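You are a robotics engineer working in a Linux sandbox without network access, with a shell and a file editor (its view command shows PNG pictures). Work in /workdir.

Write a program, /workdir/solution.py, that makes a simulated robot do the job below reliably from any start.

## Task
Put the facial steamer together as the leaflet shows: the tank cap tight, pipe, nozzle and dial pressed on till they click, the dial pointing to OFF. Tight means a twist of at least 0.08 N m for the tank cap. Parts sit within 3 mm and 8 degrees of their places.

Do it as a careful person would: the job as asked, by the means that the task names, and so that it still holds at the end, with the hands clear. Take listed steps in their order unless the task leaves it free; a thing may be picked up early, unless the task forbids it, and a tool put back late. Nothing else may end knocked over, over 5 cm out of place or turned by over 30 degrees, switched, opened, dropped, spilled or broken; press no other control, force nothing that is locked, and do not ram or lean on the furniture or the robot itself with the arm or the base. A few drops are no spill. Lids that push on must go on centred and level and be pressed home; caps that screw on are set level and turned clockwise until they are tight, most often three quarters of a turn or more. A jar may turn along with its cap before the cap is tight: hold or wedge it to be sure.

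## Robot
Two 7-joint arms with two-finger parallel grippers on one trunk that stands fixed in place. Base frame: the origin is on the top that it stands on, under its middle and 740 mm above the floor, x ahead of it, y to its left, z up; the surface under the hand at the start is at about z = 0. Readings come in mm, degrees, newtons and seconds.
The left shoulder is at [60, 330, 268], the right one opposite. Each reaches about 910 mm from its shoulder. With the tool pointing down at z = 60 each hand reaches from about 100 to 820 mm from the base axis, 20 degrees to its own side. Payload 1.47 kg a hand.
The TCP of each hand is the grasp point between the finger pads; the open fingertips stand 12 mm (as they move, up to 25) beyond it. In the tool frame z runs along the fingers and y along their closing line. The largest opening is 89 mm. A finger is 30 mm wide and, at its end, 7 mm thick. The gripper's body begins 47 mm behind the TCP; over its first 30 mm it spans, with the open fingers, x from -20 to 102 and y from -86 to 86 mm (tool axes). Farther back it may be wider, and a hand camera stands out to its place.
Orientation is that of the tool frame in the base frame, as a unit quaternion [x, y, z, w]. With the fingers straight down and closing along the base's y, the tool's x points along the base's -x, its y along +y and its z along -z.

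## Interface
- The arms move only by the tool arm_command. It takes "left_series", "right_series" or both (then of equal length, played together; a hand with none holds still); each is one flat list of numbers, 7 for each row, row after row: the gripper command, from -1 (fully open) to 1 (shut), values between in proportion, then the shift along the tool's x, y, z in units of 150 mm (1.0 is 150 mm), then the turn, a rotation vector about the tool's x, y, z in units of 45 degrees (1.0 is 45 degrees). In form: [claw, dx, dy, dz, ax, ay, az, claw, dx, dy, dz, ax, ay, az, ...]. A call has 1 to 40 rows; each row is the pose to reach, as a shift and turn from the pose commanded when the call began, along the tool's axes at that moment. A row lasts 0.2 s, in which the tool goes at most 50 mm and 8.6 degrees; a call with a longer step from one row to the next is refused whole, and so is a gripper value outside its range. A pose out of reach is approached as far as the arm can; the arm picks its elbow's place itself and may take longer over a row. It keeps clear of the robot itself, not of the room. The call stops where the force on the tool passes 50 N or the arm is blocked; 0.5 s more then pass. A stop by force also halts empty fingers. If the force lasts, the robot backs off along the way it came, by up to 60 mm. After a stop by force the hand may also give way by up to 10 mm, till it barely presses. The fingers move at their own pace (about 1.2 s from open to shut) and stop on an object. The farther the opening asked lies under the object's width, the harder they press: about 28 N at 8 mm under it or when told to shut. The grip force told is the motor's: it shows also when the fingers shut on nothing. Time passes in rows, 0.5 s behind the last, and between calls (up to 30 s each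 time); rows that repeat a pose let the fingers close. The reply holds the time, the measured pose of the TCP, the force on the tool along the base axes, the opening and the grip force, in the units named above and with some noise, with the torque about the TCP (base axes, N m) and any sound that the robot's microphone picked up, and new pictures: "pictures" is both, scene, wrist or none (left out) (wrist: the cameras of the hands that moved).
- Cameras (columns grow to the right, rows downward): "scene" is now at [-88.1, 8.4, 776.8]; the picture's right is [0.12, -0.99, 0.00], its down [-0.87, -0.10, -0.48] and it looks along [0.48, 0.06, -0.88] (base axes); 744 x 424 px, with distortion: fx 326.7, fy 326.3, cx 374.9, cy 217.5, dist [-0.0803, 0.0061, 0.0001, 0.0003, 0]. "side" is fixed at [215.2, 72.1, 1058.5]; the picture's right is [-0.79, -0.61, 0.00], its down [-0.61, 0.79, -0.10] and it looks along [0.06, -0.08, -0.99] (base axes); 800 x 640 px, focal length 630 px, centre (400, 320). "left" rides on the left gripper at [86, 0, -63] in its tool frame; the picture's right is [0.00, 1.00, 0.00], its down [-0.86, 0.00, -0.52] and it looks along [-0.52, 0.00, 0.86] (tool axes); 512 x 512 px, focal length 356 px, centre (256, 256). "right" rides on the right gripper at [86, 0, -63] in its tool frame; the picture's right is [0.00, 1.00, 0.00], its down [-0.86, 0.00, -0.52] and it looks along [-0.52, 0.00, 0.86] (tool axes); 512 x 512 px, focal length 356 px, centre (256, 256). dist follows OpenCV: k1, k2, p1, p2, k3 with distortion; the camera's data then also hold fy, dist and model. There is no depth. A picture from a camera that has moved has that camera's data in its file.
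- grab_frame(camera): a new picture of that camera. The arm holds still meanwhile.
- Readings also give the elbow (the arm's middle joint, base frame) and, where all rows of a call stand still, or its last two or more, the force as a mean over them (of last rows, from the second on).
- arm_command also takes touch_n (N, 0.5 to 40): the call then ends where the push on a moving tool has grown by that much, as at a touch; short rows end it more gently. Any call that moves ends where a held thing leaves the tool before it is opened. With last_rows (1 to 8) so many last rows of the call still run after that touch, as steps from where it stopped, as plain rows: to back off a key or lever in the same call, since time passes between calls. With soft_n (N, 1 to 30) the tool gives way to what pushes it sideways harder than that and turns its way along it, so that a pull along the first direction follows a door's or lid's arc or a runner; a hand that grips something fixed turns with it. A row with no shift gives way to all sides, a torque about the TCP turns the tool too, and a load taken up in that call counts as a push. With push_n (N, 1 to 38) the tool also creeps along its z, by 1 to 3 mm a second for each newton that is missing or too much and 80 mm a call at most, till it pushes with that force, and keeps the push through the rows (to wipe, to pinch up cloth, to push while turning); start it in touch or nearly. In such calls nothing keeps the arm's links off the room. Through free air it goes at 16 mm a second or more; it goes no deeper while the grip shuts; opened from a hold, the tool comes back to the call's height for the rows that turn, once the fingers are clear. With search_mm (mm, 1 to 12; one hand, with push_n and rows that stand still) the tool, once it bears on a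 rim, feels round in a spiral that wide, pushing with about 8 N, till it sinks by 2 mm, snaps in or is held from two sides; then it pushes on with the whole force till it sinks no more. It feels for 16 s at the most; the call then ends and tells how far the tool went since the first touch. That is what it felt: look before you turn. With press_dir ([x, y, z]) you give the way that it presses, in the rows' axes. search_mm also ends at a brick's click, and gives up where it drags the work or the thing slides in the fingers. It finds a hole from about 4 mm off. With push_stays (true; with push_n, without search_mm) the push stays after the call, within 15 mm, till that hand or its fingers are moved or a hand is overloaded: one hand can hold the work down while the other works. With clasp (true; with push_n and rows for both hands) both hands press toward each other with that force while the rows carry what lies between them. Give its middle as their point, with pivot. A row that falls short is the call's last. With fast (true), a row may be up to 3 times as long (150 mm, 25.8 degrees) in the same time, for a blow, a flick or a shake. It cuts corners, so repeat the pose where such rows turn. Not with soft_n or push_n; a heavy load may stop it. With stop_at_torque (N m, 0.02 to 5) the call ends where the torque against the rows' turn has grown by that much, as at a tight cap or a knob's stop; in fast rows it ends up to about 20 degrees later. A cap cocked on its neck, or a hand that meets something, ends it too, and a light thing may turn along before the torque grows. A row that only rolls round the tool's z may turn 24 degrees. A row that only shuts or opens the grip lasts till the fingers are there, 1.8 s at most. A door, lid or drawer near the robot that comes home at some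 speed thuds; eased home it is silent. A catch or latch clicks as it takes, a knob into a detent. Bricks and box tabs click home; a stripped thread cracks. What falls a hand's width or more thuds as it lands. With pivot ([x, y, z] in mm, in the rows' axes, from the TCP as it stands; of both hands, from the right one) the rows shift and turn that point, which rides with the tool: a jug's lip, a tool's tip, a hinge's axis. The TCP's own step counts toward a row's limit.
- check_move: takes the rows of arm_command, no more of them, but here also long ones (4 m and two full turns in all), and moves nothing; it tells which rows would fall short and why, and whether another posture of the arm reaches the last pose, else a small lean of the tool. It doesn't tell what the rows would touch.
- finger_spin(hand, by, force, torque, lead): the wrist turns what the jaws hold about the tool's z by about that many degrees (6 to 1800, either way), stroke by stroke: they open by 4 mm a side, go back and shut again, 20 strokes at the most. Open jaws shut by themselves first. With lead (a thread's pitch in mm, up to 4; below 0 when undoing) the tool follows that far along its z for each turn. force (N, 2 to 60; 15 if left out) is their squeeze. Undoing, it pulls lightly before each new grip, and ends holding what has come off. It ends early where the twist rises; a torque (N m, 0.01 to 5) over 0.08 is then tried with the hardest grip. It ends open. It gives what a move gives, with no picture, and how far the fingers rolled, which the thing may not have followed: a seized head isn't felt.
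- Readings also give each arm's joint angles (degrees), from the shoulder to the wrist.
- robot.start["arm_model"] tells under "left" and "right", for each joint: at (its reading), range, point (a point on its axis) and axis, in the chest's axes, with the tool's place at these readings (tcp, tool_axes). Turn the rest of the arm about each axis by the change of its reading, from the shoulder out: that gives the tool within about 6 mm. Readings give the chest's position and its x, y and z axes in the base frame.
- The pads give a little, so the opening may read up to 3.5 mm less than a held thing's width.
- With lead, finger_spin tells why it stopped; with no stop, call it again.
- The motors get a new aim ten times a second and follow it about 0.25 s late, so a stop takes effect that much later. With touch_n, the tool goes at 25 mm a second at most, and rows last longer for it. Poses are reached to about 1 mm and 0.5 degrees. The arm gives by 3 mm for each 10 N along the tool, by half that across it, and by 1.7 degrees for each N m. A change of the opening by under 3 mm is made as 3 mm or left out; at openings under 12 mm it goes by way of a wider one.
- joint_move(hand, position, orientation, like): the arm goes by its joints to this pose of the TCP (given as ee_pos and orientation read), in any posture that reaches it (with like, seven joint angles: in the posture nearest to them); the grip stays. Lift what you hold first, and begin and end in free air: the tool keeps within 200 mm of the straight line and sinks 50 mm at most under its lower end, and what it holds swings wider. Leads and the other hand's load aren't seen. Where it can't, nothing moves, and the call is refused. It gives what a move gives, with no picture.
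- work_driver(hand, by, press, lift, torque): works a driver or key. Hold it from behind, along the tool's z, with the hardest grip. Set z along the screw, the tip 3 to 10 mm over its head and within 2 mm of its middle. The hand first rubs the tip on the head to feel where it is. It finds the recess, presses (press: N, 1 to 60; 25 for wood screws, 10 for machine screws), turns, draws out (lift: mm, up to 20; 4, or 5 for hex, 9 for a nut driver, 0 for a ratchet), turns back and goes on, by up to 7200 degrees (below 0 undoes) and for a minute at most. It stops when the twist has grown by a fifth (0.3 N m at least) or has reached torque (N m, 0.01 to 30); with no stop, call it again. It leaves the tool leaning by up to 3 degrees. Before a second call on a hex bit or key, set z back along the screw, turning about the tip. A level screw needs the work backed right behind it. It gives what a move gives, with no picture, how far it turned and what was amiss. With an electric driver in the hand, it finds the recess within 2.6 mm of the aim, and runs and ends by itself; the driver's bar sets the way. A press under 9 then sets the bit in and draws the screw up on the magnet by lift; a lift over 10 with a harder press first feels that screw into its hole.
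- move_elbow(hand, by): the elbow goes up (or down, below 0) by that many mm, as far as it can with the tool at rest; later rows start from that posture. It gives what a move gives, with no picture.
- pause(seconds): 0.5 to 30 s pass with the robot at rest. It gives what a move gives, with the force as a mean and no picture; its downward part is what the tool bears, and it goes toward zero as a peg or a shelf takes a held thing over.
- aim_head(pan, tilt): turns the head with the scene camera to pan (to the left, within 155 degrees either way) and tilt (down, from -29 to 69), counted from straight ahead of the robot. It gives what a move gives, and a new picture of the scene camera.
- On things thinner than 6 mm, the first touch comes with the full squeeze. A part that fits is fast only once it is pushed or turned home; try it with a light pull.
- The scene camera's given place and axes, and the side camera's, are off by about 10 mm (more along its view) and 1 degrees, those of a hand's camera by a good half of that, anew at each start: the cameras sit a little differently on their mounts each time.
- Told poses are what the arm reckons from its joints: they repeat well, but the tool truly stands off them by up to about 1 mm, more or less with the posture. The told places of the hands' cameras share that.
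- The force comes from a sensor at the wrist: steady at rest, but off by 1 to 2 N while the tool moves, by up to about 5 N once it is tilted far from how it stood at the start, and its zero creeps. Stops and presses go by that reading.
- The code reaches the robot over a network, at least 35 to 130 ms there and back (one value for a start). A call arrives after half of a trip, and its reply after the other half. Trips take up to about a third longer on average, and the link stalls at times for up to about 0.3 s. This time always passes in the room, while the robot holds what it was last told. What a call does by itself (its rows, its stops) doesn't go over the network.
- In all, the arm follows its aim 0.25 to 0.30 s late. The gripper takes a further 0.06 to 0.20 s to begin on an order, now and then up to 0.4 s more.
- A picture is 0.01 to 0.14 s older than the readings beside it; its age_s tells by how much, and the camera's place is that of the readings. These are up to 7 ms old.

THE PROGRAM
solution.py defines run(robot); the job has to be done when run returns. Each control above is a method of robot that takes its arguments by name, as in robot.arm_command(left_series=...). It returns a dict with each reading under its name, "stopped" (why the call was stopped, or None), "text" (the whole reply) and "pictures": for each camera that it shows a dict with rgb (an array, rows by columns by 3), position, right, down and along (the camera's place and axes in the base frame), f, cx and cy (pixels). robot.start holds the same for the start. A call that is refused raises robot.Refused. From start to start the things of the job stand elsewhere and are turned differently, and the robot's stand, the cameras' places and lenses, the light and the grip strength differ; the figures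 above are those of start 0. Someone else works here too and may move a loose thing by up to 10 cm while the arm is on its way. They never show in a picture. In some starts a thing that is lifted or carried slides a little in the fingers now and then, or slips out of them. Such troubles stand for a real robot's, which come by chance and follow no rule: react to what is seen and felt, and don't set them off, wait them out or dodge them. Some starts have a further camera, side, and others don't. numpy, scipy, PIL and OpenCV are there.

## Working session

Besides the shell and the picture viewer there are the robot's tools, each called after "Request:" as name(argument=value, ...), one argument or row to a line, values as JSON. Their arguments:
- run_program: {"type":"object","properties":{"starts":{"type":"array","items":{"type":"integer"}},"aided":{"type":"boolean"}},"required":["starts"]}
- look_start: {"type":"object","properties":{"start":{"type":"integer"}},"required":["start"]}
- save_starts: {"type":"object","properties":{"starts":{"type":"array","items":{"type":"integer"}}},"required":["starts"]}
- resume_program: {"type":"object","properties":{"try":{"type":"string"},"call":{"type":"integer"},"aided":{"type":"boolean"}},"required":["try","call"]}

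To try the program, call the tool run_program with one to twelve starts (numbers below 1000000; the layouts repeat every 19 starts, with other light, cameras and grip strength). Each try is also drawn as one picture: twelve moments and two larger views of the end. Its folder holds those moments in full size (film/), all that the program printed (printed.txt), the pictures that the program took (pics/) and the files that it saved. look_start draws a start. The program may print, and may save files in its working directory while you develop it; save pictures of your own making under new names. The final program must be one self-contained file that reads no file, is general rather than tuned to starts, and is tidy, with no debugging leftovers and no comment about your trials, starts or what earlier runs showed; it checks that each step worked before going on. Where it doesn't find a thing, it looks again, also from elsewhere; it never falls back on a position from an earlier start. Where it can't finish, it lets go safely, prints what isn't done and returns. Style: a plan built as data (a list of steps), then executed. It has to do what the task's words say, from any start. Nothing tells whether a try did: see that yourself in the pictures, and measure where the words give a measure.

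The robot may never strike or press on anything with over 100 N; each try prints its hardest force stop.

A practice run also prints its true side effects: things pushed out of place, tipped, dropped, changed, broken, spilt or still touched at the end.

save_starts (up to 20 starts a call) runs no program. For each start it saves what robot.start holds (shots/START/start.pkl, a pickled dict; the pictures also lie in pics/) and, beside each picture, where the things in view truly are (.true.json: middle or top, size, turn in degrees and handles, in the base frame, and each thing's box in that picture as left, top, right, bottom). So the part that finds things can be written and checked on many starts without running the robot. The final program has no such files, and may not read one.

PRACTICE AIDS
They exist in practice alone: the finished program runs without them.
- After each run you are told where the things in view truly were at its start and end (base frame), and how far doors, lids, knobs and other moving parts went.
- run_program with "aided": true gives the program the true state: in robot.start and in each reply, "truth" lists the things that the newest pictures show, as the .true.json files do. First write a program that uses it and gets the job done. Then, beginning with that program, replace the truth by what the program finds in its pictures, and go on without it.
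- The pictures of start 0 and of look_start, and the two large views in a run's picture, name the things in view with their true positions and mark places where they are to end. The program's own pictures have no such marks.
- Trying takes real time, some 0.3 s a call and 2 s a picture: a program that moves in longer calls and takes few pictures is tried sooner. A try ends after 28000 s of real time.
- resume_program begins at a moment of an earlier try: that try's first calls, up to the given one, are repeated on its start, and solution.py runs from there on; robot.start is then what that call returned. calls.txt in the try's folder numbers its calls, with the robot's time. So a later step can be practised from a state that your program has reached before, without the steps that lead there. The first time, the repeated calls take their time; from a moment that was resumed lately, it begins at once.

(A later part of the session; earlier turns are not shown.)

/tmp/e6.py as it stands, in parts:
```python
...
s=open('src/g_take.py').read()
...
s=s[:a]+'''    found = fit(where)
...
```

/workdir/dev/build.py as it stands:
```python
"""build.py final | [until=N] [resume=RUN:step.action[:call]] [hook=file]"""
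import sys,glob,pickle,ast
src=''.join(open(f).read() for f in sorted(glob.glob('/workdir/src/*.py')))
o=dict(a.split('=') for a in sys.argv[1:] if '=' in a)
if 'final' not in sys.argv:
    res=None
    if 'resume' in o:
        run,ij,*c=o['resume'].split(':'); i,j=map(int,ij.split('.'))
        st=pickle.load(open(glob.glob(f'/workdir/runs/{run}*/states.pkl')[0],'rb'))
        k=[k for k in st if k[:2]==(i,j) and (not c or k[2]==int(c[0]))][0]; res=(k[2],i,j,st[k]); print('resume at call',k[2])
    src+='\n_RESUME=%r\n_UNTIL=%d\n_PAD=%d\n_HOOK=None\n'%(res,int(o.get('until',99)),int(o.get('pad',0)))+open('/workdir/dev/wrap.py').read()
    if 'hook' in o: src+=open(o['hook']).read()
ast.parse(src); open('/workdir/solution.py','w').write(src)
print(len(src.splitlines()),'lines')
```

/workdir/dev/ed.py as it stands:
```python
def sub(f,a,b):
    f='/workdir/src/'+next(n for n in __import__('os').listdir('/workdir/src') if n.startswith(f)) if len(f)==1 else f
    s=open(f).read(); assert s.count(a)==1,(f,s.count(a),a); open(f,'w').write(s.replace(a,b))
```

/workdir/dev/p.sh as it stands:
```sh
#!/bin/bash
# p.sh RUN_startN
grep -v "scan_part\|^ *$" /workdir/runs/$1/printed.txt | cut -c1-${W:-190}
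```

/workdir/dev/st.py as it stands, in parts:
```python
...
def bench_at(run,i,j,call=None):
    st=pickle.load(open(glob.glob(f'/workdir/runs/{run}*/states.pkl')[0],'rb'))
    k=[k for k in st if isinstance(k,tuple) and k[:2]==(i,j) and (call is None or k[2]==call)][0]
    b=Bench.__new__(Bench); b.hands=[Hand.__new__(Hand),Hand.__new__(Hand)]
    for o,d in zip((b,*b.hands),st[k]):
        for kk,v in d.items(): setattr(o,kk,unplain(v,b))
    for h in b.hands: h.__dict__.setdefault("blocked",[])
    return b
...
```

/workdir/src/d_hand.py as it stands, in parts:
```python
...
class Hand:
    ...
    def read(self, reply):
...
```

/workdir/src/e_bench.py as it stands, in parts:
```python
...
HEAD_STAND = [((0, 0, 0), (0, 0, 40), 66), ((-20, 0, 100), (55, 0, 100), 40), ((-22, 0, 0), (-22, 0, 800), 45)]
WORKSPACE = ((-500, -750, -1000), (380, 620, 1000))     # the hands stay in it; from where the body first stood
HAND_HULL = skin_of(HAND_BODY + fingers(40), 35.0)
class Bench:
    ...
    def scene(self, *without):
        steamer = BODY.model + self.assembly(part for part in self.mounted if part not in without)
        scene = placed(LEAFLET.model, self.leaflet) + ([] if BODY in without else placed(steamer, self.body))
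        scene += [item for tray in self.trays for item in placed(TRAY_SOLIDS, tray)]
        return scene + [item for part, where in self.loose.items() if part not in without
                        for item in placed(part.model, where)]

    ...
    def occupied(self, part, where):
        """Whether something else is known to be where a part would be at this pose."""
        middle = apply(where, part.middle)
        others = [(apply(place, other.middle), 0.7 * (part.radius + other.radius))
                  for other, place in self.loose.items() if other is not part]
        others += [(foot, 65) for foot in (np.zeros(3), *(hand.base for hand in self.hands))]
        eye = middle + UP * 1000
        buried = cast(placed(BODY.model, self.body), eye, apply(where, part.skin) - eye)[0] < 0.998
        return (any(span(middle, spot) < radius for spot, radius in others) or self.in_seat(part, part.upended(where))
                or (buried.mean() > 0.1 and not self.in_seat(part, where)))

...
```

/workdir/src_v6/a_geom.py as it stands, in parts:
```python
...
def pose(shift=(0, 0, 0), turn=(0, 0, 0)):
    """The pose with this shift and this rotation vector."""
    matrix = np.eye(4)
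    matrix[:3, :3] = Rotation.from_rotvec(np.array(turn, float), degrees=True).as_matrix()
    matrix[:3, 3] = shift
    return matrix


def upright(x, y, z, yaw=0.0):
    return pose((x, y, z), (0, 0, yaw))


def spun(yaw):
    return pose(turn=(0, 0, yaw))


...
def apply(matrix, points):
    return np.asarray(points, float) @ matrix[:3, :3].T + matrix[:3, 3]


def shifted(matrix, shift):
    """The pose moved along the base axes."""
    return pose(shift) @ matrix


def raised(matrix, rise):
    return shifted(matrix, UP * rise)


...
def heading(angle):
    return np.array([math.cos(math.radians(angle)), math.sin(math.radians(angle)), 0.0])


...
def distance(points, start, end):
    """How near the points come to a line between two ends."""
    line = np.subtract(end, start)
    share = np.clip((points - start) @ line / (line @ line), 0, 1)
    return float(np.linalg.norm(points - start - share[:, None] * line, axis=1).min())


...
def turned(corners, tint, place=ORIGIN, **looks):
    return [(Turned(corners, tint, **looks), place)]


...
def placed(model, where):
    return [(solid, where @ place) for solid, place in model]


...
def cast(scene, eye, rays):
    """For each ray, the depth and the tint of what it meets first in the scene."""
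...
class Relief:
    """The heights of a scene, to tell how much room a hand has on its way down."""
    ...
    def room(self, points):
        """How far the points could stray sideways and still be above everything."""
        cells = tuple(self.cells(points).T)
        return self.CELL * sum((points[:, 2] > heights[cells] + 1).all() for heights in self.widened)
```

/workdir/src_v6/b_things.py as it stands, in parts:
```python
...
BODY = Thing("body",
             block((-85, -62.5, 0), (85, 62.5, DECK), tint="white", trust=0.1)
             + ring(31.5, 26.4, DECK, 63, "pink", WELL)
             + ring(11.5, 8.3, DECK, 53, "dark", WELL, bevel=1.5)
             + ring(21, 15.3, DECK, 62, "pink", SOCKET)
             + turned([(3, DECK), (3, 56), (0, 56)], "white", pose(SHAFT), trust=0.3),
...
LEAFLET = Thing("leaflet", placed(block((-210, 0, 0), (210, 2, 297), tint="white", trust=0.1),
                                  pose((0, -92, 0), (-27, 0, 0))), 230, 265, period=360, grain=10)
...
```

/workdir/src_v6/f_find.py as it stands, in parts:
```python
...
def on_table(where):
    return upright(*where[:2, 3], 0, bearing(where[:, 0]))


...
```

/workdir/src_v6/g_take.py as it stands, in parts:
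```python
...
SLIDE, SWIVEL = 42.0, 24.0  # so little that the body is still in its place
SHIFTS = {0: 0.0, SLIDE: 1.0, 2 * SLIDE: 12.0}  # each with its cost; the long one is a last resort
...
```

View /workdir/runs/044_start67/film.png

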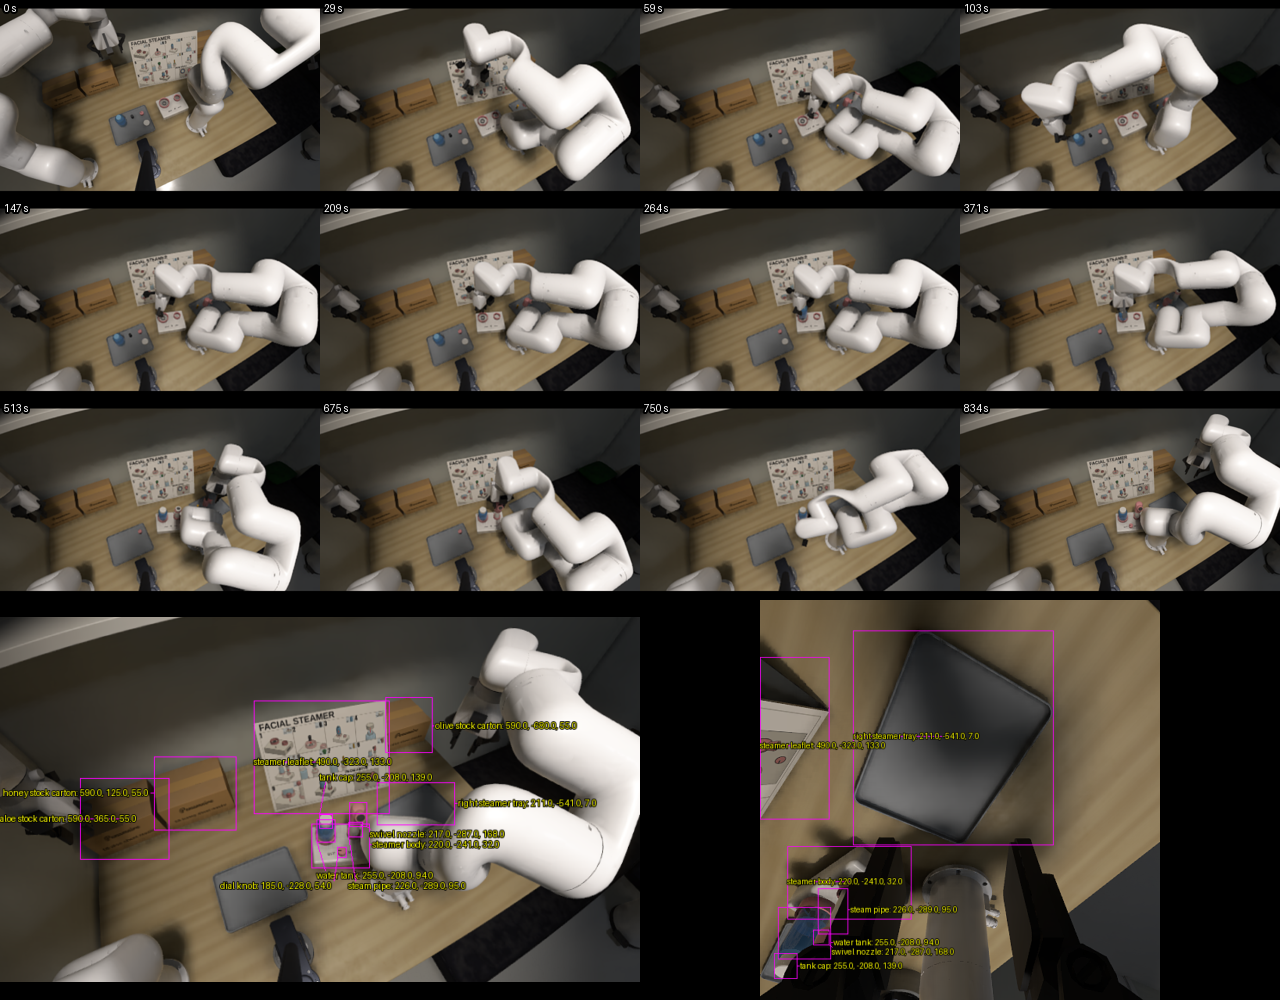

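```bash
cd /workdir && W=200 dev/p.sh 044_start67 | awk '/== step 2.0/,/== step 3.0/' | cut -c1-200 | sed 's/make_room>//'; python - <<'E'
exec(open('/workdir/dev/v.py').read())
import re
for name,(x,y,yaw) in dict(a67=(214,-240,-90),e67=(220,-241,-110),a68=(204,-244,-78),e68=(206,-205,-97),e70=(195,-206,-109),e66=(209,-195,-95),e75=(208,-204,-102)).items():
    print(name,distance(apply(upright(x,y,0,yaw),BODY.skin),np.array([60,-330,0.]),np.array([60,-330,100.])))
E
```

```text
== step 2.0 make_room body (call 43, cpu 46)
      truth [214.0, -240.0, 32.0] -90.0 0 [0.0, 63.0]
   check om>roomier>awkwardness>can_reach>reaches right hand would fall short: row 7, 8 (row 7: the arm would meet the robot's body; short by 89.0 mm and 0.0 degrees; no clear post
   check om>roomier>awkwardness>can_reach>reaches right hand would fall short: row 5, 6, 7 (row 5: the arm would meet the robot's body; short by 9.0 mm and 3.0 degrees; no clear po
   check om>roomier>awkwardness>can_reach>reaches right hand would fall short: row 7, 8 (row 7: the arm would meet the robot's body; short by 80.0 mm and 0.0 degrees; no clear post
   check om>roomier>awkwardness>can_reach>reaches right hand would fall short: row 6, 7 (row 6: the arm would meet the robot's body; short by 90.0 mm and 0.0 degrees; no clear post
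   check om>roomier>awkwardness>can_reach>reaches right hand would fall short: row 6, 7 (row 6: the arm would meet the robot's body; short by 90.0 mm and 0.0 degrees; no clear post
   check om>roomier>awkwardness>can_reach>reaches right hand would fall short: row 7, 8 (row 7: the arm would meet the robot's body; short by 89.0 mm and 0.0 degrees; no clear post
   check om>roomier>awkwardness>can_reach>reaches right hand would fall short: row 5, 6, 7 (row 5: the arm would meet the robot's body; short by 9.0 mm and 3.0 degrees; no clear po
   check om>roomier>awkwardness>can_reach>reaches right hand would fall short: row 7, 8 (row 7: the arm would meet the robot's body; short by 80.0 mm and 0.0 degrees; no clear post
   check om>roomier>awkwardness>can_reach>reaches right hand would fall short: row 6, 7 (row 6: the arm would meet the robot's body; short by 90.0 mm and 0.0 degrees; no clear post
   check om>roomier>awkwardness>can_reach>reaches right hand would fall short: row 6, 7 (row 6: the arm would meet the robot's body; short by 90.0 mm and 0.0 degrees; no clear post
   check om>roomier>awkwardness>can_reach>reaches right hand would fall short: row 7, 8, 9 (row 7: the arm would meet the robot's body; short by 6.0 mm and 2.0 degrees; no clear po
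   check om>roomier>awkwardness>can_reach>reaches right hand would fall short: row 5, 6, 7 (row 5: the arm would meet the robot's body; short by 13.0 mm and 3.0 degrees; no clear p
   check om>roomier>awkwardness>can_reach>reaches right hand would fall short: row 7, 8 (row 7: the arm would meet the robot's body; short by 92.0 mm and 1.0 degrees; no clear post
   check om>roomier>awkwardness>can_reach>reaches right hand would fall short: row 5, 6, 7 (row 5: the arm would meet the robot's body; short by 12.0 mm and 3.0 degrees; no clear p
   check om>roomier>awkwardness>can_reach>reaches right hand would fall short: row 7, 8 (row 7: the arm would meet the robot's body; short by 68.0 mm and 0.0 degrees; another postu
   check om>roomier>awkwardness>can_reach>reaches right hand would fall short: row 7, 8 (row 7: the arm would meet the robot's body; short by 65.0 mm and 0.0 degrees; another postu
   check om>roomier>awkwardness>can_reach>reaches right hand would fall short: row 8, 9 (row 8: the arm would meet the robot's body; short by 79.0 mm and 0.0 degrees; no clear post
   check om>roomier>awkwardness>can_reach>reaches right hand would fall short: row 6, 7 (row 6: the arm would meet the robot's body; short by 92.0 mm and 0.0 degrees; no clear post
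   check om>roomier>awkwardness>can_reach>reaches right hand would fall short: row 5, 6 (row 5: the arm would meet the robot's body; short by 91.0 mm and 0.0 degrees; no clear post
   check om>roomier>awkwardness>can_reach>reaches right hand would fall short: row 5, 6, 7 (row 5: the arm would meet the robot's body; short by 9.0 mm and 2.0 degrees; no clear po
   check om>roomier>awkwardness>can_reach>reaches right hand would fall short: row 7, 8, 9 (row 7: the arm would meet the robot's body; short by 12.0 mm and 4.0 degrees; no clear p
   check om>roomier>awkwardness>can_reach>reaches right hand would fall short: row 8, 9 (row 8: the arm would meet the robot's body; short by 13.0 mm and 0.0 degrees; another postu
   check om>roomier>awkwardness>can_reach>reaches right hand would fall short: row 8 (row 8: the arm would meet the robot's body; short by 79.0 mm and 0.0 degrees; another posture 
87 t132 r drag_body>fly>move [ 234.9 -199.1  158.5] yaw-120 j7 -24 F[ 0.2  0.  -0.1] T[-0.01, 0.03, 0.0] w76.0  
88 LOOK r drag_body>look [ 235.1 -198.8  158.8]
      fit body drag_body>see_body 0.91/0.98 e279 at[ 213.3 -240.8    0.1] moved[-0.1  0.1  0.1] err[-0.7 -0.8  0.1] 0.0
89 t137 r drag_body>lower>feel [ 235.4 -199.4   69. ] yaw-120 j7 -25 F[-0.4  0.2 -0.2] T[-0.02, -0.05, 0.0] w76.0  
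90 t139 r drag_body>set_opening [ 235.3 -199.2   68.8] yaw-120 j7 -24 F[-0.7  0.7  0.6] T[0.22, 0.51, 0.0] w62.4  
91 t140 r drag_body [ 251.2 -212.    67.5] yaw-143 j7 -8 F[ 1.7 -2.7 -0.2] T[0.24, 0.28, 0.49] w62.4  
92 t142 r drag_body>let_go>set_opening [ 250.3 -211.6   69.7] yaw-144 j7 -7 F[ 0.6 -0.2 -1.2] T[0.0, 0.0, 0.0] w71.2  
93 t143 r drag_body>move [ 249.8 -211.7  160.9] yaw-144 j7 -7 F[ 0.2 -0.2 -0.1] T[0.02, 0.02, 0.0] w71.2  
94 LOOK r drag_body>look [ 249.8 -211.6  160.9]
      fit body drag_body>see_body 0.63/0.98 e129 at[ 216.9 -241.7    0.1] moved[2.8 0.4 0.1] err[-3.1  2.3  0.1] -5.1
      fit body drag_body>see_body>scan_body 0.89/0.98 e263 at[ 220.  -244.9    0.2] moved[-0.1  0.2  0.2] err[ 0.  -0.9  0.2] 0.2
      fit body drag_body>see_body>scan_body 0.61/0.98 e110 at[ 213.2 -236.8    0.1] moved[ 2.  -0.7  0.1] err[-6.8  7.2  0.1] -12.6
      fit body drag_body>see_body>scan_body 0.36/0.98 e-9 at[ 231.7 -243.8    0.7] moved[-0.5 -1.7  0.7] err[11.7  0.2  0.7] -13.1
96 t147 r drag_body>fly>move [ 252.4 -210.4  160.7] yaw-136 j7 -13 F[ 0.2  0.  -0.1] T[-0.01, 0.03, -0.01] w76.4  
97 LOOK r drag_body>look [ 252.4 -210.4  160.7]
      fit body drag_body>see_body 0.88/0.98 e264 at[ 219.9 -244.8    0.3] moved[-0.1  0.1  0.3] err[-0.1 -0.8  0.3] 0.2
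98 t152 r drag_body>lower>feel [ 252.1 -210.4   68.3] yaw-136 j7 -13 F[ 0.3 -0.1  0. ] T[0.01, 0.05, 0.0] w76.4  
99 t154 r drag_body>set_opening [ 252.2 -210.3   68.4] yaw-136 j7 -13 F[ 0.7 -0.5  0.5] T[-0.07, -0.08, -0.24] w62.4  
100 t155 r drag_body [ 252.5 -210.4   68.5] yaw-143 j7 -7 F[7.1 2.9 0.2] T[-0.11, -0.18, 0.29] w61.9  
101 t158 r drag_body>let_go>set_opening [ 252.9 -210.1   68.4] yaw-143 j7 -7 F[0.2 0.1 0.2] T[-0.01, -0.01, -0.01] w70.8  
102 t159 r drag_body>move [ 251.8 -211.1  159. ] yaw-144 j7 -7 F[ 0.4 -0.1 -0.1] T[0.01, 0.05, 0.0] w70.8  
103 LOOK r drag_body>look [ 251.8 -211.   158.9]
      fit body drag_body>see_body 0.66/0.97 e151 at[ 218.5 -241.2   -0.1] moved[ 2.2 -1.  -0.1] err[-1.5  0.8 -0.1] -2.4
      fit body drag_body>see_body>scan_body 0.89/0.98 e272 at[ 219.9 -242.6   -0.1] moved[ 0.5  0.5 -0.1] err[-0.1 -0.6 -0.1] 0.0
      fit body drag_body>see_body>scan_body 0.61/0.99 e112 at[ 213.2 -234.1   -0.2] moved[-0.1 -3.  -0.2] err[-6.8  7.9 -0.2] -13.0
      fit body drag_body>see_body>scan_body 0.39/0.98 e1 at[ 232.4 -243.2   -1. ] moved[ 1.1  2.9 -1. ] err[12.4 -1.2 -1. ] -15.3
105 t162 r drag_body>fly>move [ 253.6 -209.4  158.9] yaw-138 j7 -12 F[ 0.1 -0.2  0.2] T[0.03, 0.02, -0.01] w76.0  
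106 LOOK r drag_body>look [ 253.6 -209.4  159. ]
      fit body drag_body>see_body 0.88/0.98 e255 at[ 219.8 -242.8    0.2] moved[-0.  -0.1  0.2] err[-0.2 -0.8  0.2] 0.0
107 t167 r drag_body>lower>feel [ 253.5 -209.7   69.2] yaw-138 j7 -12 F[0.1 0.  0.1] T[0.0, 0.0, 0.0] w76.0  
108 t169 r drag_body>set_opening [ 253.7 -209.4   69.1] yaw-138 j7 -11 F[0.3 0.5 0.3] T[-0.32, -0.36, -0.28] w62.4  
109 t170 r drag_body [ 252.3 -210.7   69.3] yaw-143 j7 -7 F[6.7 1.7 0.1] T[-0.13, -0.1, 0.34] w61.5  
110 t172 r drag_body>let_go>set_opening [ 252.3 -210.6   69.3] yaw-143 j7 -7 F[0.2 0.1 0.1] T[0.0, 0.02, 0.0] w70.8  
111 t174 r drag_body>move [ 250.7 -211.7  159.1] yaw-144 j7 -6 F[ 0.5 -0.1 -0.1] T[0.02, 0.08, -0.01] w70.8  
112 LOOK r drag_body>look [ 250.6 -211.6  159. ]
      fit body drag_body>see_body 0.90/0.99 e275 at[ 219.5 -241.6    0.1] moved[ 3.3 -0.6  0.1] err[-0.5 -0.6  0.1] -0.3
114 t176 r drag_body>fly>move [ 254.7 -208.6  158.9] yaw-139 j7 -10 F[0.2 0.  0. ] T[0.0, 0.02, 0.0] w75.6  
115 LOOK r drag_body>look [ 254.6 -208.7  158.9]
      fit body drag_body>see_body 0.89/0.98 e260 at[ 219.7 -241.6    0.3] moved[0.2 0.  0.3] err[-0.3 -0.6  0.3] -0.4
116 t182 r drag_body>lower>feel [ 254.4 -209.2   69.2] yaw-140 j7 -10 F[ 0.4 -0.1  0.1] T[0.02, 0.05, 0.01] w75.6  
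117 t183 r drag_body>set_opening [ 254.5 -208.8   69.2] yaw-139 j7 -11 F[0.1 1.3 0.4] T[-0.29, -0.25, -0.15] w62.4  
118 t184 r drag_body [ 253.2 -210.5   69.1] yaw-143 j7 -7 F[ 5.9  2.6 -0.1] T[0.09, -0.01, 0.17] w61.5  
119 t186 r drag_body>let_go>set_opening [ 253.4 -210.5   69. ] yaw-144 j7 -7 F[ 0.4  0.1 -0.1] T[0.01, 0.05, 0.0] w70.8  
120 t188 r drag_body>move [ 251.1 -211.4  158.8] yaw-144 j7 -7 F[ 0.3 -0.1 -0.3] T[0.0, 0.04, 0.0] w70.8  
121 LOOK r drag_body>look [ 251.1 -211.4  158.7]
      fit body drag_body>see_body 0.89/0.99 e274 at[ 220.  -241.4    0.1] moved[ 3.5 -1.1  0.1] err[-0.  -0.4  0.1] -0.0
== step 3.0 set_on filter (call 121, cpu 66)
a67 91.63651019108053
e67 78.37649155091667
a68 96.23879359857749
e68 88.01186509532367
e70 80.12246696415502
e66 96.97192182226887
e75 88.9221500421091
```

```bash
cd /workdir && cat dev/t30.py; python dev/t30.py 040_start44 pipe | tail -4; python dev/t30.py 040_start48 basket | tail -4
```

```text
"""t30.py RUN name : calls at which the truth of a thing changed"""
exec(open('/workdir/dev/v.py').read())
L,F=load(sys.argv[1]); last=None; prev=None
for n in sorted(L):
    nm,kw,r=L[n]
    t=[(u['centre'],u['yaw'],u['tilt']) for u in r.get('truth') or [] if sys.argv[2] in u['name']]
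    if t and t!=last:
        side=next((k[:-7] for k in kw if k.endswith('_series')),'right')
        print(n,'(prev seen %s)'%prev,nm,side,r.get(side+'_ee_pos'),t); last=t
    if t: prev=n
306 (prev seen 305) check_move right None [([326.0, -359.0, 69.0], -96.0, 0)]
307 (prev seen 306) arm_command right [327.3, -358.8, 237.2] [([326.0, -359.0, 176.0], -96.0, 0)]
308 (prev seen 307) arm_command right [333.5, -32.6, 238.0] [([133.0, -180.0, 18.0], -118.0, 86)]
309 (prev seen 308) arm_command right [333.5, -32.7, 237.9] [([101.0, -243.0, 18.0], 66.0, 86)]
456 (prev seen 455) move_elbow right [43.3, -468.7, 211.9] [([31.0, -462.0, 197.0], -135.0, 3)]
457 (prev seen 456) arm_command right [43.4, -468.7, 70.6] [([31.0, -462.0, 55.0], -135.0, 3)]
458 (prev seen 457) arm_command right [43.8, -469.3, 29.7] [([32.0, -463.0, 14.0], -135.0, 3)]
459 (prev seen 458) arm_command right [43.7, -469.3, 29.7] [([31.0, -462.0, 14.0], -135.0, 0)]
```

```bash
cd /workdir && python - <<'E'
exec(open('dev/ed.py').read())
sub('e',"""WORKSPACE = (""","""FEET = [foot for y, radius in ((330, 80), (0, 66), (-330, 80))  # of the arms and the head's stand
        for foot in turned([(radius, 0), (radius, 40), (0, 40)], "", pose((60 * bool(y), y, 0)))]
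WORKSPACE = (""")
sub('e',"""        scene = placed(LEAFLET.model, self.leaflet) + ([] if BODY in without else placed(steamer, self.body))""",
"""        scene = FEET + placed(LEAFLET.model, self.leaflet) + ([] if BODY in without else placed(steamer, self.body))""")
sub('e',"""        others += [(foot, 65) for foot in (np.zeros(3), *(hand.base for hand in self.hands))]
""","")
sub('e',"cast(placed(BODY.model, self.body), eye,","cast(FEET + placed(BODY.model, self.body), eye,")
sub('e',"""FEET = [foot for y, radius in ((330, 80), (0, 66), (-330, 80))  # of the arms and the head's stand
        for foot in turned([(radius, 0), (radius, 40), (0, 40)], "", pose((60 * bool(y), y, 0)))]
""","""FEET = [foot for x, y, radius in ((60, 330, 80), (60, -330, 80), (0, 0, 66))  # of the arms and of the head's stand
        for foot in turned([(radius, 0), (radius, 40), (0, 40)], "", pose((x, y, 0)))]
""")
E
awk 'length>120' src/*.py
cat > dev/t38.py <<'E'
exec(open('/workdir/dev/st.py').read())
import os
for d in sys.argv[1:]:
    b=bench_at(d,2,0); stood=on_table(b.body); relief=Relief(b.scene(BODY)); s=[]
    for (shift, effort), swivel in product(SHIFTS.items(), (0, -SWIVEL, SWIVEL)):
        if shift>50: continue
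        for angle in range(-90, 91, 30) if shift else [0]:
            goal = shifted(stood @ spun(swivel), shift * heading(angle))
            if relief.room(apply(raised(goal, 2), BODY.skin)) > 4: s.append('%d@%d/%d'%(shift,angle,swivel))
    print(d,s)
E
python dev/t38.py 041_start58 044_start66 044_start67 044_start68 044_start69 044_start70 044_start75
```

```text
041_start58 ['0@0/0', '0@0/-24', '0@0/24', '42@-60/0', '42@-30/0', '42@0/0', '42@30/0', '42@-60/-24', '42@-30/-24', '42@0/-24', '42@-90/24', '42@-60/24', '42@-30/24', '42@0/24']
044_start66 ['0@0/0', '0@0/-24', '0@0/24', '42@-90/0', '42@-60/0', '42@-30/0', '42@0/0', '42@30/0', '42@60/0', '42@90/0', '42@-60/-24', '42@-30/-24', '42@0/-24', '42@30/-24', '42@60/-24', '42@90/-24', '42@-90/24', '42@-60/24', '42@-30/24', '42@0/24', '42@30/24', '42@60/24']
044_start67 ['0@0/0', '0@0/24', '42@-90/0', '42@-60/0', '42@-30/0', '42@0/0', '42@30/0', '42@60/0', '42@90/0', '42@-30/-24', '42@0/-24', '42@30/-24', '42@60/-24', '42@-90/24', '42@-60/24', '42@-30/24', '42@0/24', '42@30/24', '42@60/24']
044_start68 ['0@0/0', '0@0/24', '42@-90/0', '42@-60/0', '42@-30/0', '42@0/0', '42@30/0', '42@60/0', '42@90/0', '42@-60/-24', '42@-30/-24', '42@0/-24', '42@30/-24', '42@60/-24', '42@90/-24', '42@-60/24', '42@-30/24', '42@0/24', '42@30/24', '42@60/24']
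044_start69 ['0@0/0', '0@0/-24', '0@0/24', '42@-60/0', '42@-30/0', '42@0/0', '42@30/0', '42@60/0', '42@-60/-24', '42@-30/-24', '42@0/-24', '42@30/-24', '42@-90/24', '42@-60/24', '42@-30/24', '42@0/24', '42@30/24']
044_start70 ['0@0/24', '42@-60/0', '42@-30/0', '42@0/0', '42@30/0', '42@60/0', '42@90/0', '42@-30/-24', '42@0/-24', '42@30/-24', '42@60/-24', '42@90/-24', '42@-90/24', '42@-60/24', '42@-30/24', '42@0/24', '42@30/24', '42@60/24', '42@90/24']
044_start75 ['0@0/0', '0@0/-24', '0@0/24', '42@-90/0', '42@-60/0', '42@-30/0', '42@0/0', '42@30/0', '42@60/0', '42@90/0', '42@-60/-24', '42@-30/-24', '42@0/-24', '42@30/-24', '42@60/-24', '42@90/-24', '42@-90/24', '42@-60/24', '42@-30/24', '42@0/24', '42@30/24', '42@60/24', '42@90/24']
```

```bash
cd /workdir && python dev/build.py pad=1
```

```text
2266 lines
```

Request:
run_program(
  starts=[77,85,86,87,88,89,94,76,78,79,80,81],
  aided=true,
)

```text
start 77: the program ran to its end; ended at 702 s after 401 calls; force stops 0; side effects: none; picture: runs/045_start77/film.png
truly, at the start (base frame, mm): steamer body middle [180.0, -160.0, 32.0], turned -90.0 degrees; charcoal filter middle [245.0, 57.0, 19.0], turned -90.0 degrees; water tank middle [235.0, 122.0, 53.0], turned -90.0 degrees; aroma basket middle [172.0, -442.0, 18.0], turned -84.0 degrees; aroma wick middle [242.0, -439.0, 23.0], turned -84.0 degrees; tank cap middle [175.0, -8.0, 13.0], turned -90.0 degrees; steam pipe middle [253.0, -594.0, 54.0], turned -84.0 degrees; swivel nozzle middle [236.0, -513.0, 41.0], turned -64.0 degrees; dial knob middle [245.0, -3.0, 13.0], turned -150.0 degrees; steamer leaflet middle [488.0, -222.0, 133.0], turned -103.0 degrees; right steamer tray middle [210.0, -523.0, 7.0], turned -84.0 degrees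; left steamer tray middle [205.0, 77.0, 7.0], turned -90.0 degrees; honey stock carton middle [590.0, 175.0, 55.0], turned -91.0 degrees
truly, at the end (base frame, mm): steamer body middle [180.0, -160.0, 32.0], turned -90.0 degrees; charcoal filter middle [202.0, -118.0, 60.0], turned -90.0 degrees; water tank middle [202.0, -118.0, 94.0], turned -32.0 degrees; aroma basket middle [202.0, -204.0, 141.0], turned 6.0 degrees; aroma wick middle [202.0, -204.0, 149.0], turned 6.0 degrees; tank cap middle [202.0, -118.0, 139.0], turned 73.0 degrees; steam pipe middle [202.0, -204.0, 95.0], turned -38.0 degrees; swivel nozzle middle [193.0, -204.0, 168.0], turned -90.0 degrees; dial knob middle [143.0, -160.0, 54.0], turned -91.0 degrees; right steamer tray middle [210.0, -523.0, 7.0], turned -84.0 degrees; aloe stock carton middle [590.0, 415.0, 55.0], turned -88.0 degrees; honey stock carton middle [590.0, 175.0, 55.0], turned -91.0 degrees; olive stock carton middle [590.0, -630.0, 55.0], turned -92.0 degrees; left steamer tray middle [205.0, 77.0, 7.0], turned -90.0 degrees; steamer leaflet middle [488.0, -222.0, 133.0], turned -103.0 degrees
                                                                                                                                                                                                                                                                                                                                                                                                                                                                                                                                                                                                                                                                                                                                                                                                                                                                                                                                                                                                                                                                                                                                                                                                                                                                                   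                                                                                                                                                                                                                                                                                                                                                                                                                                                                                                                                                                                                                                                                                                                                                                                                                                                                                                                                                                                                                                                                                                                                                                                                                                                                                                       
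TROUBLES

start 85: the program ran to its end; ended at 774 s after 469 calls; force stops 0; side effects: none; picture: runs/045_start85/film.png
truly, at the start (base frame, mm): steamer body middle [207.0, -193.0, 32.0], turned -73.0 degrees; charcoal filter middle [245.0, 57.0, 19.0], turned -90.0 degrees; water tank middle [235.0, 122.0, 53.0], turned -90.0 degrees; aroma basket middle [178.0, -437.0, 18.0], turned -93.0 degrees; aroma wick middle [248.0, -446.0, 23.0], turned -93.0 degrees; tank cap middle [175.0, -8.0, 13.0], turned -90.0 degrees; steam pipe middle [235.0, -600.0, 54.0], turned -93.0 degrees; swivel nozzle middle [231.0, -518.0, 41.0], turned -73.0 degrees; dial knob middle [245.0, -3.0, 13.0], turned -150.0 degrees; steamer leaflet middle [481.0, -267.0, 133.0], turned -100.0 degrees; honey stock carton middle [590.0, 175.0, 55.0], turned -91.0 degrees; right steamer tray middle [204.0, -524.0, 7.0], turned -93.0 degrees; left steamer tray middle [205.0, 77.0, 7.0], turned -90.0 degrees
truly, at the end (base frame, mm): steamer body middle [230.0, -160.0, 32.0], turned -94.0 degrees; charcoal filter middle [255.0, -120.0, 60.0], turned 176.0 degrees; water tank middle [255.0, -120.0, 94.0], turned -72.0 degrees; aroma basket middle [249.0, -205.0, 141.0], turned -20.0 degrees; aroma wick middle [250.0, -205.0, 149.0], turned 8.0 degrees; tank cap middle [255.0, -120.0, 139.0], turned 47.0 degrees; steam pipe middle [249.0, -205.0, 95.0], turned -44.0 degrees; swivel nozzle middle [240.0, -205.0, 168.0], turned -94.0 degrees; dial knob middle [193.0, -157.0, 54.0], turned -91.0 degrees; right steamer tray middle [204.0, -524.0, 7.0], turned -93.0 degrees; aloe stock carton middle [590.0, 415.0, 55.0], turned -88.0 degrees; honey stock carton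 middle [590.0, 175.0, 55.0], turned -91.0 degrees; olive stock carton middle [590.0, -630.0, 55.0], turned -92.0 degrees; steamer leaflet middle [481.0, -267.0, 133.0], turned -100.0 degrees; left steamer tray middle [205.0, 77.0, 7.0], turned -90.0 degrees
                                                                                                                                                                                                                                                                                                                                                                                                                                                                                                                                                                                                                                                                                                                                                                                                                                                                                                                                                                                                                                                                                                                                                                                                                                                                                                                                                                                                                                                                                                                                                                                                                                                                                                                                                                                                                                                                                                                                                                                                                                                                                                                                                                                                                             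                                                                                                                                                                                                                                                                                                                                                             
TROUBLES

start 86: the program ran to its end; ended at 808 s after 464 calls; force stops 0; side effects: none; picture: runs/045_start86/film.png
truly, at the start (base frame, mm): steamer body middle [214.0, -241.0, 32.0], turned -90.0 degrees; charcoal filter middle [245.0, 7.0, 19.0], turned -90.0 degrees; water tank middle [235.0, 72.0, 53.0], turned -90.0 degrees; aroma basket middle [174.0, -459.0, 18.0], turned -85.0 degrees; aroma wick middle [244.0, -458.0, 23.0], turned -85.0 degrees; tank cap middle [175.0, -58.0, 13.0], turned -90.0 degrees; steam pipe middle [252.0, -613.0, 54.0], turned -85.0 degrees; swivel nozzle middle [237.0, -532.0, 41.0], turned -65.0 degrees; dial knob middle [245.0, -53.0, 13.0], turned -150.0 degrees; honey stock carton middle [590.0, 125.0, 55.0], turned -91.0 degrees; steamer leaflet middle [490.0, -324.0, 133.0], turned -99.0 degrees; right steamer tray middle [211.0, -541.0, 7.0], turned -85.0 degrees; left steamer tray middle [205.0, 27.0, 7.0], turned -90.0 degrees
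truly, at the end (base frame, mm): steamer body middle [235.0, -207.0, 32.0], turned -112.0 degrees; charcoal filter middle [272.0, -176.0, 60.0], turned 173.0 degrees; water tank middle [272.0, -176.0, 94.0], turned -28.0 degrees; aroma basket middle [240.0, -256.0, 141.0], turned -17.0 degrees; aroma wick middle [240.0, -256.0, 149.0], turned -2.0 degrees; tank cap middle [272.0, -176.0, 139.0], turned 61.0 degrees; steam pipe middle [240.0, -256.0, 95.0], turned -1.0 degrees; swivel nozzle middle [231.0, -253.0, 168.0], turned -112.0 degrees; dial knob middle [201.0, -193.0, 54.0], turned -113.0 degrees; right steamer tray middle [211.0, -541.0, 7.0], turned -85.0 degrees; aloe stock carton middle [590.0, 365.0, 55.0], turned -88.0 degrees; honey stock carton middle [590.0, 125.0, 55.0], turned -91.0 degrees; steamer leaflet middle [490.0, -324.0, 133.0], turned -99.0 degrees; olive stock carton middle [590.0, -680.0, 55.0], turned -92.0 degrees
                                                                                                                                                                                                                                                                                                                                                                                                                                                                                                                                                                                                                                                                                                                                                                                                                                                                                                                                                                                                                                                                                                                                                                                                                                                                                                                                                                                                                                                                                            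                                                                                                                                                                                                                                                                                                                                                                                                                                                                                                                                                                                                                                                                                                                                                                                                                                                                                                                                                                                                                                                                                              
TROUBLES

start 87: the program ran to its end; ended at 751 s after 447 calls; force stops 0; side effects: none; picture: runs/045_start87/film.png
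truly, at the start (base frame, mm): steamer body middle [204.0, -244.0, 32.0], turned -78.0 degrees; charcoal filter middle [245.0, 7.0, 19.0], turned -90.0 degrees; water tank middle [235.0, 72.0, 53.0], turned -90.0 degrees; aroma basket middle [163.0, -437.0, 18.0], turned -89.0 degrees; aroma wick middle [233.0, -441.0, 23.0], turned -89.0 degrees; tank cap middle [175.0, -58.0, 13.0], turned -90.0 degrees; steam pipe middle [231.0, -596.0, 54.0], turned -89.0 degrees; swivel nozzle middle [221.0, -514.0, 41.0], turned -69.0 degrees; dial knob middle [245.0, -53.0, 13.0], turned -150.0 degrees; steamer leaflet middle [470.0, -279.0, 133.0], turned -101.0 degrees; left steamer tray middle [205.0, 27.0, 7.0], turned -90.0 degrees; honey stock carton middle [590.0, 125.0, 55.0], turned -91.0 degrees; right steamer tray middle [194.0, -522.0, 7.0], turned -89.0 degrees
truly, at the end (base frame, mm): steamer body middle [227.0, -211.0, 32.0], turned -98.0 degrees; charcoal filter middle [255.0, -172.0, 60.0], turned 172.0 degrees; water tank middle [254.0, -172.0, 94.0], turned -11.0 degrees; aroma basket middle [242.0, -257.0, 141.0], turned -22.0 degrees; aroma wick middle [243.0, -257.0, 149.0], turned -8.0 degrees; tank cap middle [254.0, -172.0, 139.0], turned 76.0 degrees; steam pipe middle [243.0, -257.0, 95.0], turned -3.0 degrees; swivel nozzle middle [234.0, -256.0, 168.0], turned -97.0 degrees; dial knob middle [190.0, -205.0, 54.0], turned -98.0 degrees; right steamer tray middle [194.0, -522.0, 7.0], turned -89.0 degrees; aloe stock carton middle [590.0, 365.0, 55.0], turned -88.0 degrees; honey stock carton middle [590.0, 125.0, 55.0], turned -91.0 degrees; olive stock carton middle [590.0, -680.0, 55.0], turned -92.0 degrees
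                                                                                                                                                                                                                                                                                                                                                                                                                                                                                                                                                                                                                                                                                                                                                                                                                                                                                                                                                                                                                                                                                                                                                                                                                                                                                                                                                                                                                                                                                                                                                                                                                                                                                                                                                                                                                                                                                                                                                                                                                                                                                                                                                                                                                                                                                                                                                                                                                                                                                                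                                                                                          
TROUBLES

start 88: the program ran to its end; ended at 739 s after 433 calls; force stops 0; side effects: none; picture: runs/045_start88/film.png
truly, at the start (base frame, mm): steamer body middle [193.0, -178.0, 32.0], turned -83.0 degrees; charcoal filter middle [245.0, 57.0, 19.0], turned -90.0 degrees; water tank middle [235.0, 122.0, 53.0], turned -90.0 degrees; aroma basket middle [174.0, -409.0, 18.0], turned -90.0 degrees; aroma wick middle [244.0, -414.0, 23.0], turned -90.0 degrees; tank cap middle [175.0, -8.0, 13.0], turned -90.0 degrees; steam pipe middle [237.0, -569.0, 54.0], turned -90.0 degrees; swivel nozzle middle [230.0, -487.0, 41.0], turned -70.0 degrees; dial knob middle [245.0, -3.0, 13.0], turned -150.0 degrees; steamer leaflet middle [481.0, -194.0, 133.0], turned -96.0 degrees; honey stock carton middle [590.0, 175.0, 55.0], turned -91.0 degrees; right steamer tray middle [203.0, -494.0, 7.0], turned -90.0 degrees; left steamer tray middle [205.0, 77.0, 7.0], turned -90.0 degrees
truly, at the end (base frame, mm): steamer body middle [231.0, -160.0, 32.0], turned -104.0 degrees; charcoal filter middle [263.0, -124.0, 60.0], turned -179.0 degrees; water tank middle [262.0, -125.0, 94.0], turned -29.0 degrees; aroma basket middle [243.0, -208.0, 141.0], turned -29.0 degrees; aroma wick middle [243.0, -207.0, 149.0], turned -14.0 degrees; tank cap middle [262.0, -125.0, 139.0], turned 78.0 degrees; steam pipe middle [242.0, -208.0, 95.0], turned -14.0 degrees; swivel nozzle middle [233.0, -206.0, 168.0], turned -103.0 degrees; dial knob middle [195.0, -151.0, 54.0], turned -101.0 degrees; right steamer tray middle [203.0, -494.0, 7.0], turned -90.0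 degrees; aloe stock carton middle [590.0, 415.0, 55.0], turned -88.0 degrees; honey stock carton middle [590.0, 175.0, 55.0], turned -91.0 degrees; olive stock carton middle [590.0, -630.0, 55.0], turned -92.0 degrees; left steamer tray middle [205.0, 77.0, 7.0], turned -90.0 degrees
                                                                                                                                                                                                                                                                                                                                                                                                                                                                                                                                                                                                                                                                                                                                                                                                                                                                                                                                                                                                                                                                                                                                                                                                                                                                                                                                                                                                                                                                                                                                                                                                                                                                                                                                                                                                                                                                                                                                                                                                                                                                                                                                                                                                  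                                                                                                                                                                                                                                                                                                                                                                                        
TROUBLES

start 89: the program ran to its end; ended at 866 s after 515 calls; force stops 0; side effects: none; picture: runs/045_start89/film.png
truly, at the start (base frame, mm): steamer body middle [193.0, -203.0, 32.0], turned -88.0 degrees; charcoal filter middle [248.0, 57.0, 19.0], turned -91.0 degrees; water tank middle [238.0, 122.0, 53.0], turned -91.0 degrees; aroma basket middle [165.0, -441.0, 18.0], turned -81.0 degrees; aroma wick middle [235.0, -435.0, 23.0], turned -81.0 degrees; tank cap middle [177.0, -7.0, 13.0], turned -91.0 degrees; steam pipe middle [254.0, -589.0, 54.0], turned -81.0 degrees; swivel nozzle middle [233.0, -510.0, 41.0], turned -61.0 degrees; dial knob middle [247.0, -3.0, 13.0], turned -151.0 degrees; steamer leaflet middle [508.0, -239.0, 133.0], turned -86.0 degrees; honey stock carton middle [590.0, 175.0, 55.0], turned -91.0 degrees; left steamer tray middle [208.0, 77.0, 7.0], turned -91.0 degrees; right steamer tray middle [208.0, -521.0, 7.0], turned -81.0 degrees; olive stock carton middle [590.0, -630.0, 55.0], turned -92.0 degrees
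truly, at the end (base frame, mm): steamer body middle [215.0, -171.0, 32.0], turned -108.0 degrees; charcoal filter middle [249.0, -138.0, 60.0], turned -91.0 degrees; water tank middle [248.0, -138.0, 94.0], turned -86.0 degrees; aroma basket middle [222.0, -219.0, 141.0], turned -10.0 degrees; aroma wick middle [223.0, -219.0, 149.0], turned -24.0 degrees; tank cap middle [248.0, -138.0, 139.0], turned 27.0 degrees; steam pipe middle [222.0, -219.0, 95.0], turned 7.0 degrees; swivel nozzle middle [213.0, -217.0, 168.0], turned -107.0 degrees; dial knob middle [179.0, -159.0, 54.0], turned -108.0 degrees; right steamer tray middle [208.0, -521.0, 7.0], turned -81.0 degrees; aloe stock carton middle [590.0, 415.0, 55.0], turned -88.0 degrees; honey stock carton middle [590.0, 175.0, 55.0], turned -91.0 degrees; olive stock carton middle [590.0, -630.0, 55.0], turned -92.0 degrees; left steamer tray middle [208.0, 77.0, 7.0], turned -91.0 degrees
                                                                                                                                                                                                                                                                                                                                                                                                                                                                                                                                                                                                                                                                                                                                                                                                                                                                                                                                                                                                                                                                                                                                                                                                                                                                                                                                                                                                                                                                                              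                                                                                                                                                                                                                                                                                                                                                                                                                                                                                                                                                                                                                                                                                                                                                                                                                                                                                                                                                                                                                                        
TROUBLES
 (133, 'the filter has swung round in the fingers')

start 94: the program ran to its end; ended at 799 s after 493 calls; force stops 0; side effects: none; picture: runs/045_start94/film.png
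truly, at the start (base frame, mm): steamer body middle [205.0, -201.0, 32.0], turned -81.0 degrees; charcoal filter middle [245.0, 57.0, 19.0], turned -90.0 degrees; water tank middle [235.0, 122.0, 53.0], turned -90.0 degrees; aroma basket middle [175.0, -443.0, 18.0], turned -71.0 degrees; aroma wick middle [243.0, -425.0, 23.0], turned -71.0 degrees; tank cap middle [175.0, -8.0, 13.0], turned -90.0 degrees; steam pipe middle [289.0, -573.0, 54.0], turned -71.0 degrees; swivel nozzle middle [254.0, -498.0, 41.0], turned -51.0 degrees; dial knob middle [245.0, -3.0, 13.0], turned -150.0 degrees; steamer leaflet middle [497.0, -242.0, 133.0], turned -89.0 degrees; left steamer tray middle [205.0, 77.0, 7.0], turned -90.0 degrees; honey stock carton middle [590.0, 175.0, 55.0], turned -91.0 degrees; right steamer tray middle [231.0, -513.0, 7.0], turned -71.0 degrees
truly, at the end (base frame, mm): steamer body middle [173.0, -151.0, 32.0], turned -82.0 degrees; charcoal filter middle [189.0, -106.0, 60.0], turned -172.0 degrees; water tank middle [188.0, -106.0, 94.0], turned -53.0 degrees; aroma basket middle [201.0, -191.0, 141.0], turned 15.0 degrees; aroma wick middle [202.0, -191.0, 149.0], turned -2.0 degrees; tank cap middle [188.0, -106.0, 139.0], turned 67.0 degrees; steam pipe middle [201.0, -191.0, 95.0], turned 15.0 degrees; swivel nozzle middle [192.0, -192.0, 168.0], turned -86.0 degrees; dial knob middle [136.0, -156.0, 54.0], turned -83.0 degrees; right steamer tray middle [231.0, -513.0, 7.0], turned -71.0 degrees; aloe stock carton middle [590.0, 415.0, 55.0], turned -88.0 degrees; honey stock carton middle [590.0, 175.0, 55.0], turned -91.0 degrees; olive stock carton middle [590.0, -630.0, 55.0], turned -92.0 degrees; steamer leaflet middle [497.0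, -242.0, 133.0], turned -89.0 degrees; left steamer tray middle [205.0, 77.0, 7.0], turned -90.0 degrees
                                                                                                                                                                                                                                                                                                                                                                                                                                                                                                                                                                                                                                                                                                                                                                                                                                                                                                                                                                                                                                                                                                                                                                                                                                                                                                                                                                                                                                                                                                                                                                                                                                                                                                                                                                                                                                                                                                                                                                                                                                                                                                                                                                                                                                                                                                                                                                                      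                                                                                                            
TROUBLES
 (87, 'the right hand met something on its way down')
 (135, 'the body has been moved')

start 76: the program ran to its end; ended at 731 s after 405 calls; force stops 0; side effects: none; picture: runs/045_start76/film.png
truly, at the start (base frame, mm): steamer body middle [299.0, 13.0, 32.0], turned -78.0 degrees; charcoal filter middle [345.0, 257.0, 19.0], turned -90.0 degrees; water tank middle [335.0, 322.0, 53.0], turned -90.0 degrees; aroma basket middle [271.0, -174.0, 18.0], turned -95.0 degrees; aroma wick middle [340.0, -186.0, 23.0], turned -95.0 degrees; tank cap middle [275.0, 192.0, 13.0], turned -90.0 degrees; steam pipe middle [321.0, -340.0, 54.0], turned -95.0 degrees; swivel nozzle middle [320.0, -257.0, 41.0], turned -75.0 degrees; dial knob middle [345.0, 197.0, 13.0], turned -150.0 degrees; steamer leaflet middle [590.0, -49.0, 133.0], turned -77.0 degrees; left steamer tray middle [305.0, 277.0, 7.0], turned -90.0 degrees; right steamer tray middle [293.0, -262.0, 7.0], turned -95.0 degrees; honey stock carton middle [690.0, 375.0, 55.0], turned -91.0 degrees
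truly, at the end (base frame, mm): steamer body middle [299.0, 13.0, 32.0], turned -78.0 degrees; charcoal filter middle [312.0, 59.0, 60.0], turned -64.0 degrees; water tank middle [312.0, 59.0, 94.0], turned -40.0 degrees; aroma basket middle [330.0, -25.0, 141.0], turned -162.0 degrees; aroma wick middle [330.0, -25.0, 149.0], turned 112.0 degrees; tank cap middle [312.0, 59.0, 139.0], turned -4.0 degrees; steam pipe middle [330.0, -25.0, 95.0], turned -61.0 degrees; swivel nozzle middle [321.0, -27.0, 169.0], turned -78.0 degrees; dial knob middle [263.0, 5.0, 54.0], turned -77.0 degrees; right steamer tray middle [293.0, -262.0, 7.0], turned -95.0 degrees; left steamer tray middle [305.0, 277.0, 7.0], turned -90.0 degrees; olive stock carton middle [690.0, -430.0, 55.0], turned -92.0 degrees; honey stock carton middle [690.0, 375.0, 55.0], turned -91.0 degrees; aloe stock carton middle [690.0, 615.0, 55.0], turned -88.0 degrees; steamer leaflet middle [590.0, -49.0, 133.0], turned -77.0 degrees
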